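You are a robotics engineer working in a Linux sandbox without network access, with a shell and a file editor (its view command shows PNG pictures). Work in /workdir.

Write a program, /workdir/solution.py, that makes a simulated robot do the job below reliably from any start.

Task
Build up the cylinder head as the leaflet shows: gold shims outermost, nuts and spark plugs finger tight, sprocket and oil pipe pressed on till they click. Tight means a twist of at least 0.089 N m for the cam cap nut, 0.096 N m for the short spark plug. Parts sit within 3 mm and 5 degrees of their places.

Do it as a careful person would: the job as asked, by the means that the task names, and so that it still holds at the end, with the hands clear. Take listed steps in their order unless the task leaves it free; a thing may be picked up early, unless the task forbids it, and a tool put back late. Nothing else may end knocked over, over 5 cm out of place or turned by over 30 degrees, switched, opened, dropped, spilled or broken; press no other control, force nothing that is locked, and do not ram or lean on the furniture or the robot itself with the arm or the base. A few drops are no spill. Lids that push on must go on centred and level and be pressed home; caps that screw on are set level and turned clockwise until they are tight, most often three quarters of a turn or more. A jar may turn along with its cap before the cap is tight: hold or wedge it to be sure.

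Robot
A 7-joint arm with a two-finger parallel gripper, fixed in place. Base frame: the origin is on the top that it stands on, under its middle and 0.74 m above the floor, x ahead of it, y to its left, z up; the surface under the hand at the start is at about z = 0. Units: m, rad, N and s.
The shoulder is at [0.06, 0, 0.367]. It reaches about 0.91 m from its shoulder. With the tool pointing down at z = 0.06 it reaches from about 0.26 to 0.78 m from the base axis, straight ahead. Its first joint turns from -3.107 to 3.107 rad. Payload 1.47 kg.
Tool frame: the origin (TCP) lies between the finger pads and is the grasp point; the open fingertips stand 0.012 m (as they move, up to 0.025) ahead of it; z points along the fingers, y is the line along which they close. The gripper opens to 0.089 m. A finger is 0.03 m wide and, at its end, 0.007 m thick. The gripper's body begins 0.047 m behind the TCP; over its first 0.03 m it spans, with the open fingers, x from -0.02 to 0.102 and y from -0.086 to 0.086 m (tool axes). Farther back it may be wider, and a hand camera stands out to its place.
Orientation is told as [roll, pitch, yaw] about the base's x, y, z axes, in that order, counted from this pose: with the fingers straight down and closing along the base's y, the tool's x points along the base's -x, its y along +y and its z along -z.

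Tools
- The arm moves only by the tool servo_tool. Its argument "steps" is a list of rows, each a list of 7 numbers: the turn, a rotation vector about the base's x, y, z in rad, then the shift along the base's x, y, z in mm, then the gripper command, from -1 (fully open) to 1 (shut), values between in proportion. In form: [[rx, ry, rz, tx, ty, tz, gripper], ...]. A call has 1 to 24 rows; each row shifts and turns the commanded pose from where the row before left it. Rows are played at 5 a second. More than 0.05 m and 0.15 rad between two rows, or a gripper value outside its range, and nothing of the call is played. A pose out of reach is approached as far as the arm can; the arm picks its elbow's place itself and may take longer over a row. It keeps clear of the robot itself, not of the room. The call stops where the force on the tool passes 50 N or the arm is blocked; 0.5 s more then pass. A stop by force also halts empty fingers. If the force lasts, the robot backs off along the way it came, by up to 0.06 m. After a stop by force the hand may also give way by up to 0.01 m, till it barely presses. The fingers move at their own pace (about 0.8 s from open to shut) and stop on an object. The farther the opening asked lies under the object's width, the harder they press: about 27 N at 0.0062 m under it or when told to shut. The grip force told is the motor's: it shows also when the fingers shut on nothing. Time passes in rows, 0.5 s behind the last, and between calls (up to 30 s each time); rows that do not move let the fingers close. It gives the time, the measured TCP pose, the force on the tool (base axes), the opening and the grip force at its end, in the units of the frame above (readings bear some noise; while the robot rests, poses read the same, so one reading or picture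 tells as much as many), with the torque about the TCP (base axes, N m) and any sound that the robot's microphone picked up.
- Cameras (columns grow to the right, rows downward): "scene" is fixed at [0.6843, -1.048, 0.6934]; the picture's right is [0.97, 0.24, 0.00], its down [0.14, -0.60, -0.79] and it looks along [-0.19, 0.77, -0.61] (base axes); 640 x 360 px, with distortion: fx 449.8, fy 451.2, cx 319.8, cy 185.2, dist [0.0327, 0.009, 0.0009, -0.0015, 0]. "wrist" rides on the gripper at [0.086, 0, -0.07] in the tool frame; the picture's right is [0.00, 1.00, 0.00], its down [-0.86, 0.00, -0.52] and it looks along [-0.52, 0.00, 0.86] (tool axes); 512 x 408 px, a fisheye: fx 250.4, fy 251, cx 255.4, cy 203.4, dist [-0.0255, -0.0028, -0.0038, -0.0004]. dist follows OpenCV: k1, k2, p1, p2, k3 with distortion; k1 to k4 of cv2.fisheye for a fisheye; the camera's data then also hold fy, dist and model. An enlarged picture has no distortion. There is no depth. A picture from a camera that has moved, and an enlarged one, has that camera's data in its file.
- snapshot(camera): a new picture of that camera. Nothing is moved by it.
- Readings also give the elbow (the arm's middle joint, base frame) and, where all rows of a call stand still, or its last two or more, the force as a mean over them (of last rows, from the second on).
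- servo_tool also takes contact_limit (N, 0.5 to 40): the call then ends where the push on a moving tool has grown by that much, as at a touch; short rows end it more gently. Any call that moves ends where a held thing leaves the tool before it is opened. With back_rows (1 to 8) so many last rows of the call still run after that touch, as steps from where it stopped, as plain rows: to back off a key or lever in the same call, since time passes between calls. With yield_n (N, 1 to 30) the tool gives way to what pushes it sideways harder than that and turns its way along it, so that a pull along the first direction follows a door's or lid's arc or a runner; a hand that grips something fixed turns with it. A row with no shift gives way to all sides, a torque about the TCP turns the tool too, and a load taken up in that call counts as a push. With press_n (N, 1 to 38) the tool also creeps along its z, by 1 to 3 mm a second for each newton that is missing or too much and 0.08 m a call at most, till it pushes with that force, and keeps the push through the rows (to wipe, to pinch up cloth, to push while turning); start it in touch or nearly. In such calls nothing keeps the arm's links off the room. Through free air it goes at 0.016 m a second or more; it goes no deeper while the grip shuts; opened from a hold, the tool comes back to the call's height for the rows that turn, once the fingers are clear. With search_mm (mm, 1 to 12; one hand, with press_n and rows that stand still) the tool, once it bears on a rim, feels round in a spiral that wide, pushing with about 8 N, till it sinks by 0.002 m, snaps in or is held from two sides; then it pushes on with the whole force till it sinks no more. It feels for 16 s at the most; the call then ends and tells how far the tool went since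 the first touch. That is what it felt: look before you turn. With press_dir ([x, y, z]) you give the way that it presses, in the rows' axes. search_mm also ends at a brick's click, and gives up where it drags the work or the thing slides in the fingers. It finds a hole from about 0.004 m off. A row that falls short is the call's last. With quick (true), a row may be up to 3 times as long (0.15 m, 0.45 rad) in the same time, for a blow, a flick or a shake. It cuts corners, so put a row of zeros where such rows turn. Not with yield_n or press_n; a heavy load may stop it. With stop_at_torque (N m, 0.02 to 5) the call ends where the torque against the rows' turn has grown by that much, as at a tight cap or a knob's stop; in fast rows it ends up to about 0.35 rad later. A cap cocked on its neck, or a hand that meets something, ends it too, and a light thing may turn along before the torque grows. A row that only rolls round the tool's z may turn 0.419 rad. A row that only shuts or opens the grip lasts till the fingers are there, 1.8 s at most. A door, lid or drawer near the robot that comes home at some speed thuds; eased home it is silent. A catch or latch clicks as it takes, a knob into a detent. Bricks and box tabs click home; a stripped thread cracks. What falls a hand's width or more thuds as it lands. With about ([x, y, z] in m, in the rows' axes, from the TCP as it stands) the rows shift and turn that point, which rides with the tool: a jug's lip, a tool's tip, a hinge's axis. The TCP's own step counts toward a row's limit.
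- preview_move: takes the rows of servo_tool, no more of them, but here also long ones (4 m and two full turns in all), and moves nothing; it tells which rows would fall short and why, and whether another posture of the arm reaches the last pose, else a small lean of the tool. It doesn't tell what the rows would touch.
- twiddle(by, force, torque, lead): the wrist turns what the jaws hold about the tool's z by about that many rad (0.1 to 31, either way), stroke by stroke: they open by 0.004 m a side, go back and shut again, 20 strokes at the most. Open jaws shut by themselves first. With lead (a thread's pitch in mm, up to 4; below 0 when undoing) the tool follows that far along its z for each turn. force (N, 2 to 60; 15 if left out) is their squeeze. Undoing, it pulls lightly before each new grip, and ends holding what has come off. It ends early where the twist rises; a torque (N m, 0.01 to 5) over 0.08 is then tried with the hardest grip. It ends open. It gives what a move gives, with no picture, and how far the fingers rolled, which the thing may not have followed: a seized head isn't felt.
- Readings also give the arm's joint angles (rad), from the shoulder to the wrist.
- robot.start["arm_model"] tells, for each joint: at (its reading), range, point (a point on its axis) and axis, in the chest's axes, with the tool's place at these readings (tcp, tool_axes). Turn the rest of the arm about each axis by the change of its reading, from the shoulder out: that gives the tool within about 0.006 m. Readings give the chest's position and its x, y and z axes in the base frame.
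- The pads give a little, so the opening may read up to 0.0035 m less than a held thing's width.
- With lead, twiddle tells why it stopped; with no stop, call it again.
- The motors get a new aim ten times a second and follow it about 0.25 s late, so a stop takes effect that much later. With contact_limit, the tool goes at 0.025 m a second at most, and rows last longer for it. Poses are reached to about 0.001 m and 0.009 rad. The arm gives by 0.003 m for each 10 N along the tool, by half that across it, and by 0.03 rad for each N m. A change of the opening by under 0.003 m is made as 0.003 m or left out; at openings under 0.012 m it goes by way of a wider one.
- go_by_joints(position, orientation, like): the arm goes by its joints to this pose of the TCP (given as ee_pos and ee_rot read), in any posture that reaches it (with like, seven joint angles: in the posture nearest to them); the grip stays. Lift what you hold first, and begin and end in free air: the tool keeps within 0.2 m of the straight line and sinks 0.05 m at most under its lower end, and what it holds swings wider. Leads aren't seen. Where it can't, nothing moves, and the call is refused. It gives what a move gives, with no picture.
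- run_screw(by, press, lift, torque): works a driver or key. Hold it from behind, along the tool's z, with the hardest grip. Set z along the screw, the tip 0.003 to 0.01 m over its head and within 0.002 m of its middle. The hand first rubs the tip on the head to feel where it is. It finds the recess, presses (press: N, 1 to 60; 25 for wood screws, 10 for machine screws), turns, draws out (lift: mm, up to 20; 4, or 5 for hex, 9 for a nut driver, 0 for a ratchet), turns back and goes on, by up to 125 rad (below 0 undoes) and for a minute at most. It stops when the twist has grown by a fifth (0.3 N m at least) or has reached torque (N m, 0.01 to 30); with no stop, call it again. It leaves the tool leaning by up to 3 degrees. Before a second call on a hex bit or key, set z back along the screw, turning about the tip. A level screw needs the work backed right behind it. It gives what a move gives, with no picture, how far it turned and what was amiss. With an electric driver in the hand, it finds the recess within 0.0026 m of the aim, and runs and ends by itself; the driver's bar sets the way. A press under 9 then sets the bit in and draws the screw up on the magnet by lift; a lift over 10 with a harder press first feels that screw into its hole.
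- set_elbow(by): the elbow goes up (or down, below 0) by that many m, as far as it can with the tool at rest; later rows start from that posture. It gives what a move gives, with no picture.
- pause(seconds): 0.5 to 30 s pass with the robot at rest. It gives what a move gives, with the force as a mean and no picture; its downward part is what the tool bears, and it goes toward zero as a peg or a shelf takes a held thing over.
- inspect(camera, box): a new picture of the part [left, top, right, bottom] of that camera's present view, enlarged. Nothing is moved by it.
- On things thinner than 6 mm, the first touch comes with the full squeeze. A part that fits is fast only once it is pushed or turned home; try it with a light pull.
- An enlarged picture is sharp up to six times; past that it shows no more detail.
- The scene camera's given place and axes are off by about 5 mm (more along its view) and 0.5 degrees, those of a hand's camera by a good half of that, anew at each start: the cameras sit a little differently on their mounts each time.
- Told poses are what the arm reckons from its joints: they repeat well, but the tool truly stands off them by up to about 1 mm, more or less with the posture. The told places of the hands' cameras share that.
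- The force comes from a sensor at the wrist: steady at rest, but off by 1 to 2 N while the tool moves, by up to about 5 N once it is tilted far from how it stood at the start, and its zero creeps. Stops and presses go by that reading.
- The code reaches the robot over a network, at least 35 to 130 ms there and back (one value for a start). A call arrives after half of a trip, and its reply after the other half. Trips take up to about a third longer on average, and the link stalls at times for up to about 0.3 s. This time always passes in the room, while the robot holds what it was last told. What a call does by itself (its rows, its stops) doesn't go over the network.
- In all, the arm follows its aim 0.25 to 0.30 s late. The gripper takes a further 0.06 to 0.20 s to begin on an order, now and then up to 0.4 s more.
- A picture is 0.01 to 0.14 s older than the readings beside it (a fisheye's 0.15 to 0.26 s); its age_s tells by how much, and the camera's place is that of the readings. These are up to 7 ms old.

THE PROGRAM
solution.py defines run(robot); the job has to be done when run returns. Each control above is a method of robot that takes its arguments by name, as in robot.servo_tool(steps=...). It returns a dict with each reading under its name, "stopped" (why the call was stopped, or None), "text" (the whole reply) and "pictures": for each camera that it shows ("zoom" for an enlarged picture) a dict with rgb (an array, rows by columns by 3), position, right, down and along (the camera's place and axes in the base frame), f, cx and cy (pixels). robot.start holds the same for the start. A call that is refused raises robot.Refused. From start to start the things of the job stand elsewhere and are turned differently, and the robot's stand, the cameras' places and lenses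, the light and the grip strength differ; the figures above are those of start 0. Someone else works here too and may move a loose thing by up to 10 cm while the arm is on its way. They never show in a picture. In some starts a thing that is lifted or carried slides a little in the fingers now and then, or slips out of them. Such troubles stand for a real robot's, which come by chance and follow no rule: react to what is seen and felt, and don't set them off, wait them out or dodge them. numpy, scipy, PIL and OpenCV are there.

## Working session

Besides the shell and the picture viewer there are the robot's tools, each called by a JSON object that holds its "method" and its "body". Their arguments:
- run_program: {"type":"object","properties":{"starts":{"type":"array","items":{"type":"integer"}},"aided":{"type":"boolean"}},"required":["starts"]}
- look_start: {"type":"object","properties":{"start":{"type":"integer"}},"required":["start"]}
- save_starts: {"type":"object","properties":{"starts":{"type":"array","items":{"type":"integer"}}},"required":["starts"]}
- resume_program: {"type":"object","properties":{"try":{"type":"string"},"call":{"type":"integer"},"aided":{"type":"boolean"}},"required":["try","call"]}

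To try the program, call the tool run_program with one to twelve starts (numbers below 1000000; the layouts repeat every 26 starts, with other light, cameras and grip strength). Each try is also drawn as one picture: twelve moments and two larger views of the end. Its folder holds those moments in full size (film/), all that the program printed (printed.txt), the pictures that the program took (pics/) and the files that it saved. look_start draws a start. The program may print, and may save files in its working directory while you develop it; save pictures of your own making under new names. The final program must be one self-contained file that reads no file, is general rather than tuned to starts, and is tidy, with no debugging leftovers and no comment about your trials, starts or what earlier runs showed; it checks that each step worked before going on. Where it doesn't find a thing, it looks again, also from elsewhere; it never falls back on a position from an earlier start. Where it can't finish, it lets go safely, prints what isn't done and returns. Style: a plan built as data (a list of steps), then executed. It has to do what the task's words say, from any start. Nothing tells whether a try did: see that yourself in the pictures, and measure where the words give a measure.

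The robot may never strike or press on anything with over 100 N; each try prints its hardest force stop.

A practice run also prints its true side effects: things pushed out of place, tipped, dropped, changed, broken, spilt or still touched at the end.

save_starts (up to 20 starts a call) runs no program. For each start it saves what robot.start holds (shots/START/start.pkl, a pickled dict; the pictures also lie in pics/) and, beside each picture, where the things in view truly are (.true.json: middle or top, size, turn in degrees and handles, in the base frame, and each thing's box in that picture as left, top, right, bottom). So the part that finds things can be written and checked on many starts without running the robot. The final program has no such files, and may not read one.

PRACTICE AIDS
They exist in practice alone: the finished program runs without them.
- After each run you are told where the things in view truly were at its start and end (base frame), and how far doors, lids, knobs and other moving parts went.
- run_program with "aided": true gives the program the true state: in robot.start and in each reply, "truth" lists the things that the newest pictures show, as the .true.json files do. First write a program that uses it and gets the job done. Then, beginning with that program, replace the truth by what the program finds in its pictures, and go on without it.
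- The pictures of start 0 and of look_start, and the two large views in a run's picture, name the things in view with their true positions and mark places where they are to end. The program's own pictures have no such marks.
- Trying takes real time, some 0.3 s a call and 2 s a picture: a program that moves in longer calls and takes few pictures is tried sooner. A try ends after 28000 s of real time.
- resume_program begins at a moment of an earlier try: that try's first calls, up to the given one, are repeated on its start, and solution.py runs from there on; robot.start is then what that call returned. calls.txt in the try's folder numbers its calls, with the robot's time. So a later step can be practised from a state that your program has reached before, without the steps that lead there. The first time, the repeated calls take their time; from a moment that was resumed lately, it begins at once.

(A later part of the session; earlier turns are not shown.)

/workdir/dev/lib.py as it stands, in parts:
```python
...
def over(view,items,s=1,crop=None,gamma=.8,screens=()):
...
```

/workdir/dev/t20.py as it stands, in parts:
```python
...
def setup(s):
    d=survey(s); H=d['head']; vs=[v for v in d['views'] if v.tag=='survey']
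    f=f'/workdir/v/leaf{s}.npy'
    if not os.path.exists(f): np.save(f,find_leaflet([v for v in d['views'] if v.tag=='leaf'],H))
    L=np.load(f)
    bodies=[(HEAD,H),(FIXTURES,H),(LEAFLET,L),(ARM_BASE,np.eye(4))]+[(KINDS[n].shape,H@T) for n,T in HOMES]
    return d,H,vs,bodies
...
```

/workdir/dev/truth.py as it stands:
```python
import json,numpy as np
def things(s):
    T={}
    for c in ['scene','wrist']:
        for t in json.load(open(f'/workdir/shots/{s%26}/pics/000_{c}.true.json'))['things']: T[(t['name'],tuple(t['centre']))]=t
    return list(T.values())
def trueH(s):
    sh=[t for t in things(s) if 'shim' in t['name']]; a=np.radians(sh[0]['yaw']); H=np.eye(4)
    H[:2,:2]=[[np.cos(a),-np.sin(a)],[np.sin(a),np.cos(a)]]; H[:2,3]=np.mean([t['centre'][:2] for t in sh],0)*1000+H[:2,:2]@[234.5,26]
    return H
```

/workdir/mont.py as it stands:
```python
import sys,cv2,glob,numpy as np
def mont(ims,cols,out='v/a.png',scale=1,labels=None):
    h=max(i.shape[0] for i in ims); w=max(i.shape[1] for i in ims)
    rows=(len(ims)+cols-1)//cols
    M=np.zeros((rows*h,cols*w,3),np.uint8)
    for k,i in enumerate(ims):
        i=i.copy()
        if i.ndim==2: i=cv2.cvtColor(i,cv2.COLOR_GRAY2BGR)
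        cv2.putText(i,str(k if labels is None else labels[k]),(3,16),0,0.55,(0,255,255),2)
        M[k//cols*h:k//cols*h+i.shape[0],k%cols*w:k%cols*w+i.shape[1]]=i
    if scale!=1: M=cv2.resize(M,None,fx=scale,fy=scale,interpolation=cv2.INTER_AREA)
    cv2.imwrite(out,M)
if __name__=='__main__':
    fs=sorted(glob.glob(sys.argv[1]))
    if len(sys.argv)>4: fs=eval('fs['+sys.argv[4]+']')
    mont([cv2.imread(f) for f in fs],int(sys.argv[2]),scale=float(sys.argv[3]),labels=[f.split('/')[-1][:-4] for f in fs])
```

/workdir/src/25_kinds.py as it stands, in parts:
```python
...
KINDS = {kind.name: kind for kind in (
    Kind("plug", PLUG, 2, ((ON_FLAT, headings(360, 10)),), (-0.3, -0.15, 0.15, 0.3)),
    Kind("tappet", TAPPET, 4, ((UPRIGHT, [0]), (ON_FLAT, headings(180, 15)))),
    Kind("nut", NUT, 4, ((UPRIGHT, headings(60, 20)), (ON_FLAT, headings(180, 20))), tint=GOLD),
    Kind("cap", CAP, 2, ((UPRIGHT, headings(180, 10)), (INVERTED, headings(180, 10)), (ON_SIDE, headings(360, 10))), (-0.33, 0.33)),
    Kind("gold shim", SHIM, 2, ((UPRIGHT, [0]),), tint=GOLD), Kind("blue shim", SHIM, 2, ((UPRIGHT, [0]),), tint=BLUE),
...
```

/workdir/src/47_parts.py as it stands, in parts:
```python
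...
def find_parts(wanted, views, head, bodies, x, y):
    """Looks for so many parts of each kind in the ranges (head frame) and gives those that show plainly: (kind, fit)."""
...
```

```bash
cd /workdir; cat > dev/t31.py <<'EOF'
from t20 import *
import lib
for s,n in ((5,'plug'),(6,'nut'),(13,'nut')):
    d,H,vs,bodies=setup(s)
    lib.DEBUG=1
    F=find_parts({KINDS[n]:KINDS[n].count},vs,H,bodies,(-400,400),(-170,230))
    if s==5:
        for i,v in enumerate(vs[:6]): cv2.imwrite(f'/workdir/v/s_{i}.png',over(v,[(k.shape,f.pose) for k,f in F]))
EOF
rm -f v/s_*; cd dev; python3 t31.py; cd ..; python3 mont.py 'v/s_*' 3 0.9
```

```text
    plug 53 [183.  62.  25.] [-0.9  0.5  0. ] 0.0
    plug -1 [252. -48.  24.] [-0.9  0.5 -0. ] 0.0
    plug -18 [-317.  150.   24.] [-0.9  0.5 -0.1] 0.0
    plug -18 [-94. 201.  15.] [-0.8  0.5 -0.4] 0.0
    plug -26 [-94. 202.  10.] [-0.9  0.5 -0. ] 0.0
    plug -66 [262. -50.  28.] [-0.9  0.5  0.1] 0.0
    nut 64 [-261.   86.   21.] [ 0. -0.  1.] 0.0
    nut 61 [  41. -138.    6.] [-0.9  0.5  0. ] 0.0
    nut 39 [-287.  183.    6.] [-0.9  0.5  0. ] 0.0
    nut -12 [-374. -144.    6.] [-0.9  0.5  0. ] 0.0
    nut -12 [ -9. 219.   7.] [-0. -0.  1.] 0.0
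    nut -35 [ 36. 211.   6.] [-0.9  0.5  0. ] 0.0
    nut -40 [ 21. 211.   6.] [-0.9  0.5 -0. ] 0.0
    nut -41 [ -47. -145.    6.] [-0.9  0.5  0. ] 0.0
    nut 71 [-159. -123.   22.] [-0.  0.  1.] 0.0
    nut 64 [-191.   11.   22.] [0. 0. 1.] 0.0
    nut 54 [-356.   21.    7.] [ 0. -0.  1.] 0.0
    nut -5 [-196. -146.    7.] [-0.9  0.5  0. ] 0.0
    nut -25 [  73. -151.    6.] [-0.9  0.5  0. ] 0.0
    nut -25 [-245. -135.    7.] [-0.9  0.5 -0. ] 0.0
    nut -40 [-288. -147.    6.] [-0.9  0.5  0. ] 0.0
    nut -46 [-290. -146.    6.] [-0.9  0.5  0. ] 0.0
```

View /workdir/v/a.png

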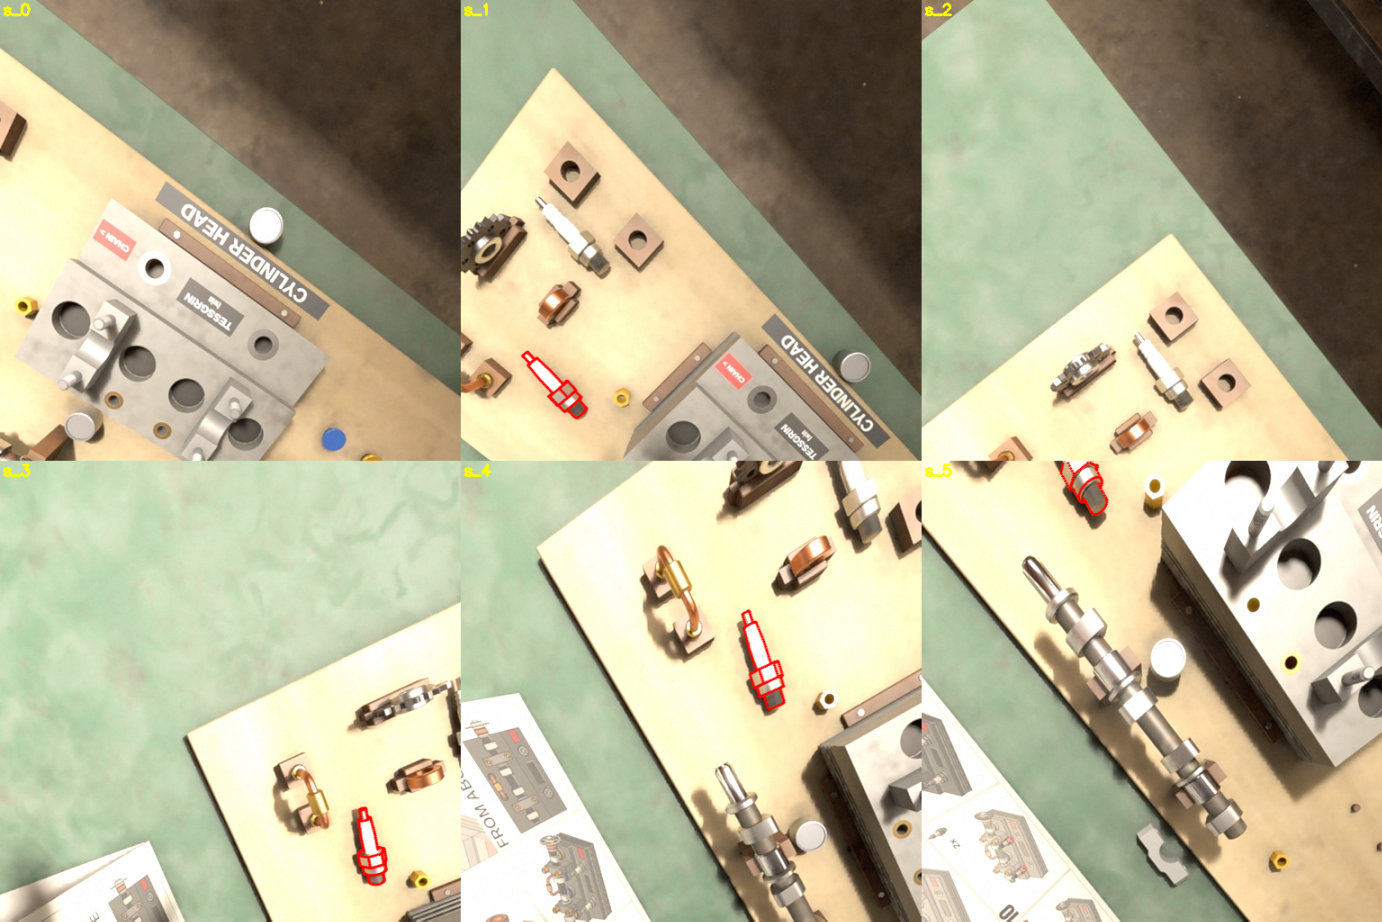

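```bash
cd /workdir; cat dev/e_common.py; cat dev/e4.py; cat runs/016_start1/log.txt 2>/dev/null| cut -c1-330 | head -70; ls runs/016_start1 runs/011_start1
```

```text
import pickle, time
np.set_printoptions(precision=1,suppress=True,linewidth=200)
LOG=open('log.txt','w')
def log(*a): print(*a,file=LOG,flush=True)
SKIP=('t','ee_pos','ee_rot','contact_force','ft_torque','opening','joint angles','elbow','chest position','chest axes',"joints allow a turn about the tool's z of",'gripper_force')
class X(Hand):
    def __init__(s,robot,H):
        s.H=H; s.r=robot; s.views=[]
        if 'arm_model' not in robot.start or 'wrist' not in robot.start.get('pictures',{}):
            st=pickle.load(open('/workdir/shots/1/start.pkl','rb')) if False else None
        s.robot=robot; s.lens=dict(f=250.4,cx=255.4,cy=203.4,dist=[-0.0255,-0.0028,-0.0038,-0.0004],rgb=np.zeros((408,512,3)))
        s.mounting=shift(1.2,-1.6,0.5)@turn(np.array([1.3,-1.05,-3.2])/1000); s.read(robot.start); s.aim=s.tool
        s.command=-1.0 if robot.start['gripper_force']<1 else 1.0
        if robot.start['gripper_force']<1: s.command=1-2*s.opening/88.8
    def read(s,r): Hand.read(s,r); s.reply=r
    def st(s,tag):
        log(tag,'t',s.reply['t'],'uvz',(inv(s.H)@s.tool)[:3,3],'err',apply(inv(s.H),s.tool[:3,3])-apply(inv(s.H),s.aim[:3,3]),'w',round(s.opening,1),'F',s.force@s.H[:3,:3],'M',(s.torque@s.H[:3,:3]*1000).round(0),[l.replace("the force on the tool changed by as much as was asked; the commanded pose now lies on the row's line, as far along as the tool got","TOUCH") for l in s.text.split('\n') if l.split(':')[0] not in SKIP+('mean force','stops so far') and l.strip()])
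    def hj(s,T): return wrap(heading_of(T[:3,3]-(60,0,0))-heading_of(T[:3,0] if abs(T[2,0])<.9 else T[:3,2]))
    def go(s,G,high=230):
        A=s.aim; z=max(high,0)
        up=pose((0,0,max(0,z-A[2,3])))@A; over=pose((0,0,max(0,z-G[2,3])))@G
        az=wrap(heading_of(G[:3,3]-(60,0,0))-heading_of(A[:3,3]-(60,0,0)))
        spin=az-(s.hj(G)-s.hj(A))
        ok=s.follow(between(A,up)+between(up,over,roll=s.arm.roll_between(up,over))+between(over,G),rests=1)
        if not ok: s.st('GO FAILED')
        s.settle(G)
    def at(s,u,v,z,heading,tilt=0): return s.H@shift(u,v,z)@downward(heading,tilt)
    def move(s,du=0,dv=0,dz=0,**kw): return s.line(pose(s.H[:3,:3]@(du,dv,dz))@s.aim,**kw)
    def pic(s,p,r=40):
        v=s.picture(np.array(p,float),r); return v
    def tip(s,r=45): return s.pic(apply(s.tool,(0,0,25)),r)
    def scene(s,p,half=45):
        v=View(s.r.snapshot(camera='scene')['pictures']['scene']) if not hasattr(s,'sv') else s.sv
        s.sv=v; c=v.project(np.array(p,float))
        s.r.inspect(camera='scene',box=[int(c[0]-half*1.78),int(c[1]-half),int(c[0]+half*1.78),int(c[1]+half)])
    def truth(s,*names):
        for t in s.r.snapshot(camera='wrist').get('truth',{}) or []: log('   ',t['name'],apply(inv(s.H),np.array(t['centre'])*1000),t['yaw'],t['tilt'],t['foot_top_z']) if any(n in t['name'] for n in names) else 0
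H1=shift(458.6,-270.2)@rot_z(PI/2)

def run(robot):
    x=X(robot,H1); hd=PI; x.arm=Kinematics(ARM1); b=Bench(x); b.head=H1
    b.parts=[Part(KINDS['camshaft'],H1@shift(0,0,103)@ALONG_X)]+[Part(KINDS['cap'],H1@shift(u,0,103)@rot_z(PI/2)) for u in SADDLES]
    x.move(dz=20)
    x.set_opening(40); x.go(x.at(225.2,3.6,35-4+25,hd),190); x.set_opening(0)
    x.go(x.at(145,0.2,103-4+25,hd),190)
    x.move(du=-42,pace=5,contact_limit=5); x.st('on')
    x.set_opening(38); x.move(dz=50)
    x.set_opening(70); x.go(x.at(290.2,3.6,48-8+22,hd),190); x.set_opening(0); x.st('sprocket grip')
    x.go(x.at(146,0.2,103-8+22,hd),190); x.st('hover')
    x.move(du=-30,pace=5,contact_limit=8); x.st('on'); x.tip()
    for k in range(8):
        x.move(du=-1.0,pace=0.5,rests=1); x.st('push')
        if 'heard' in x.text or (x.force@H1[:3,:3])[0]>32: break
    x.truth('spacer','sprocket','twin'); x.tip(); x.aim=x.tool; x.move(du=0.3,rests=1); x.st('ease')
    x.set_opening(70); x.move(dz=60); x.truth('spacer','sprocket'); x.pic(apply(H1,(120,0,103)),50)
    b.parts+=[Part(KINDS['sprocket'],H1@shift(121,0,103)@ALONG_X)]
    a=np.array([0.37,-0.93,0]); a/=np.linalg.norm(a)
    P=H1@pose((176,-91.6,25.3))@rot_z(heading_of(a))@ALONG_X
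    x.set_opening(26)
    G=H1@pose(np.array((176,-91.6,25.3))+a*46)@downward(heading_of(a),-np.radians(30))@shift(0,0,-17)
    log('ik',x.arm.solve(G))
    b.travel(G@shift(z=-50)); x.st('pre'); v=x.pic(apply(P,PLUG.centre),50); v.explain([],H1)
    f=refine(PLUG,P,[v],slack=(5,5,.2,.003,.003,.2)); log('plug',f.match,(inv(P)@f.pose)[:3,3]); G=f.pose@inv(P)@G; P=f.pose
    x.line(G@shift(z=-30)); x.line(G,10,contact_limit=6); x.st('at'); x.set_opening(0); x.st('grip')
    g=inv(P)@x.tool; x.move(dz=60); x.st('lift'); v=x.tip(50)
    f=refine(PLUG,x.tool@inv(g),[v],slack=(2,2,2,.05,.05,.05)); log('inhand',f.match,(g@inv(x.tool)@f.pose)[:3,3],rotvec_between(x.tool@inv(g),f.pose)*57); g=inv(f.pose)@x.tool
    b.held=Part(KINDS['plug'],P); b.in_hand=inv(g)
    goal=min((H1@shift(-50,-64,66)@rot_z(k)@g for k in np.radians(np.arange(0,360,2))),key=lambda T:abs(wrap(heading_of(H1[:3,:3].T@T[:3,2])-np.radians(-30))))
    log('goal',x.arm.solve(goal))
    b.travel(shift(z=40)@goal); x.line(goal,rests=1); x.settle(goal); x.st('hover')
    v=x.pic(apply(H1,(-50,-64,80)),70)
    f=refine(PLUG,x.tool@inv(g),[v],slack=(2,2,2,.05,.05,.05)); h=refine(HEAD,H1,[v],slack=(3,3,1,.002,.002,.005),screens=[(PLUG,f.pose)])
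    d=apply(inv(h.pose),f.pose[:3,3]); log('rel',f.match,h.match,d,f.pose[:3,2]*57)
    x.move(du=-50-d[0],dv=-64-d[1],rests=1); x.pic(apply(H1,(-50,-64,70)),30)
    x.move(dz=-22,pace=2,contact_limit=4); x.st('down'); x.pic(apply(H1,(-50,-64,70)),30); x.truth('plug')
    x.set_opening(24); b.held=None; x.st('open'); x.pic(apply(H1,(-50,-64,80)),60); x.truth('plug')
    x.line(x.aim@shift(z=-50)); x.move(dz=40); x.pic(apply(H1,(-50,-64,80)),60); x.truth('plug')
    b.parts+=[Part(KINDS['plug'],H1@shift(-50,-64,58))]
    G=x.at(-50,-64,58+72+10+25,hd); b.travel(G); v=x.pic(apply(H1,(-50,-64,90)),60)
    f=refine(PLUG,H1@shift(-50,-64,58),[v],slack=(2,2,5,.1,.1,.5)); log('stands',f.match,apply(inv(H1),f.pose[:3,3]),f.pose[:3,2]*57)
    x.move(dz=-10-32,pace=10,contact_limit=5); x.st('over'); x.set_opening(0); x.st('grip')
    for k in range(6):
        x.read(robot.twiddle(by=8.0,force=15,torque=0.13,lead=1.25)); x.aim=x.tool; x.command=1-2*x.opening/88.8; x.st('twiddle'); x.pic(apply(H1,(-50,-64,70)),30); x.truth('plug')
        if 'twist' in x.text: break
    x.move(dz=60); x.pic(apply(H1,(-50,-64,80)),60)
on t 463.6 uvz [109.7   0.3 123.4] err [0. 0. 0.] w 28.0 F [1.  1.3 0. ] M [-60. -30.  10.] ['stopped in row 9: TOUCH']
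sprocket grip t 471.9 uvz [290.6   3.4  61.9] err [ 0.4 -0.2 -0.1] w 54.8 F [0.3 0.3 0.1] M [-0. 50. 20.] []
hover t 474.5 uvz [146.1  -0.5 117.3] err [ 0.1 -0.7  0.3] w 54.8 F [-0.   0.2 -0.7] M [-40.  -0.  10.] []
on t 476.8 uvz [122.1   0.5 117.2] err [0. 0. 0.] w 54.8 F [ 0.7  1.2 -0.9] M [  20.  -20. -100.] ['heard: snap', 'stopped in row 7: TOUCH']
push t 478.4 uvz [122.1   0.4 117.2] err [ 1.  -0.1  0. ] w 54.8 F [ 1.4  2.  -2.2] M [  90.   30. -130.] []
push t 479.8 uvz [122.1   0.4 117.2] err [ 2.  -0.1  0. ] w 54.8 F [ 2.9  1.7 -2.4] M [  50.   10. -180.] []
push t 481.3 uvz [122.1   0.3 117.3] err [ 3.  -0.2  0.1] w 54.8 F [ 4.   3.2 -1.2] M [  60.   10. -200.] []
push t 482.8 uvz [122.    0.2 117.3] err [ 3.9 -0.3  0.1] w 54.8 F [ 5.2  2.4 -1.8] M [  70.  -10. -240.] []
push t 484.2 uvz [122.    0.2 117.3] err [ 4.9 -0.3  0.1] w 54.8 F [ 7.4  3.5 -0.7] M [  40.  -50. -270.] []
push t 485.7 uvz [121.9   0.2 117.3] err [ 5.8 -0.3  0.1] w 54.8 F [ 8.8  2.6 -0.9] M [  80.  -40. -270.] []
push t 487.1 uvz [121.8   0.2 117.2] err [ 6.7 -0.3  0. ] w 54.8 F [9.5 4.3 0.2] M [  60.  -70. -250.] []
push t 488.6 uvz [121.7   0.2 117.2] err [ 7.6 -0.3  0. ] w 54.8 F [10.7  3.7  0. ] M [  60.  -80. -220.] []
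    twin camshaft [ 18.2   0.6 103. ] 0.0 90 [0.085, 0.122]
    thrust spacer [109.2   0.6 102. ] 179.0 90 [0.088, 0.117]
    cam sprocket [122.2  -0.4 103. ] 3.0 90 [0.075, 0.131]
ease t 489.8 uvz [121.7   0.2 117.2] err [-0.3  0.   0. ] w 54.8 F [10.6  3.5  0. ] M [  90. -100. -210.] []
    thrust spacer [109.2   0.6 102. ] 180.0 90 [0.088, 0.117]
    cam sprocket [122.2   0.6 103. ] 0.0 90 [0.075, 0.131]
ik [-0.   1.1 -0.   1.2 -0.2  1.3 -0.3]
pre t 499.0 uvz [ 205.1 -165.1   84. ] err [-0.3  0.4  0.7] w 25.6 F [ 0.2 -0.4  0.2] M [40. 10. 20.] []
plug 0.5626246615305054 [0.  0.4 2.8]
at t 501.8 uvz [ 198.1 -144.8   40.6] err [ 0.3 -0.2  0.6] w 25.6 F [ 0.1 -0.5  0.2] M [50.  0. 20.] []
grip t 503.1 uvz [ 198.2 -144.7   40.4] err [ 0.4 -0.1  0.4] w 12.0 F [ 0.2 -0.4  0.2] M [40. 10. 20.] []
lift t 504.3 uvz [ 197.9 -144.4  100.3] err [0.1 0.2 0.3] w 12.0 F [ 0.3  0.  -0.1] M [-40.  -0.  30.] []
inhand 0.635913299770065 [ 0.7  0.8 -0. ] [ 0.2 -0.3 -0. ]
goal [-1.   1.   0.1  1.4  0.9  1.4 -2.4]
hover t 509.9 uvz [-63.  -56.5 121.1] err [0.6 0.2 0.3] w 12.0 F [ 1.1 -0.3 -1.4] M [-40. -20. -30.] []
rel 0.6182304208532262 0.6763224643637041 [-51.2 -64.8  66.6] [-0.8 -0.1 57. ]
down t 513.4 uvz [-62.5 -55.6 111.5] err [0. 0. 0.] w 12.0 F [ 0.7  0.1 -0.5] M [-70. -70. -40.] ['stopped in row 8: TOUCH']
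    short spark plug [ 306.2 -142.4   10. ] 5.0 90 [0.0, 0.021]
open t 514.8 uvz [-62.6 -55.8 111.4] err [-0.1 -0.2 -0.1] w 23.2 F [ 0.1 -0.9 -1.1] M [-60. -50. -40.] []
    short spark plug [ 306.2 -142.4   10. ] 5.0 90 [0.0, 0.021]
    short spark plug [ 306.2 -142.4   10. ] 5.0 90 [0.0, 0.021]
stands 0.6306384511287118 [-51.  -63.9  53.6] [ 0.2  2.6 56.9]
over t 526.2 uvz [-49.6 -63.  122.7] err [ 0.4  1.  -0.3] w 23.6 F [ 0.1  0.  -0.1] M [10. 20. 20.] []
grip t 527.4 uvz [-49.9 -63.2 122.6] err [ 0.1  0.8 -0.4] w 11.2 F [-0.4 -1.2  0. ] M [-30.  10.  10.] []
twiddle t 556.6 uvz [-49.8 -63.4 120.6] err [0. 0. 0.] w 18.0 F [-0.2  0.5  0.1] M [-70. -30.  20.] ['fingers rolled: 7.994', 'strokes: 4']
    short spark plug [ 306.2 -142.4   10. ] 5.0 90 [0.0, 0.021]
twiddle t 593.6 uvz [-49.6 -63.5 118.9] err [0. 0. 0.] w 17.6 F [-0.   0.1 -0.1] M [-20. -10.  10.] ['fingers rolled: 7.994', 'strokes: 4']
    short spark plug [ 306.2 -142.4   10. ] 5.0 90 [0.0, 0.021]
twiddle t 623.2 uvz [-49.8 -62.6 117. ] err [0. 0. 0.] w 17.6 F [ 0.2 -0.2  0.1] M [30. 20. 10.] ['fingers rolled: 7.994', 'strokes: 4']
    short spark plug [ 306.2 -142.4   10. ] 5.0 90 [0.0, 0.021]
    short spark plug [-49.8 -63.4  85. ] -133.0 0 [0.048, 0.122]
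twiddle t 656.9 uvz [-50.3 -63.5 117.4] err [0. 0. 0.] w 17.6 F [-0.1 -0.  -0.2] M [  0. -30.  10.] ['fingers rolled: 3.526', 'strokes: 4', 'stopped: the twist at the wrist rose to the torque asked for']
    short spark plug [ 306.2 -142.4   10. ] 5.0 90 [0.0, 0.021]
    short spark plug [-49.8 -63.4  85. ] 155.0 0 [0.048, 0.122]
runs/011_start1:
calls.txt
film
film.png
log.txt
pics
printed.txt
solution.py

runs/016_start1:
calls.txt
film
film.png
log.txt
pics
printed.txt
solution.py
```

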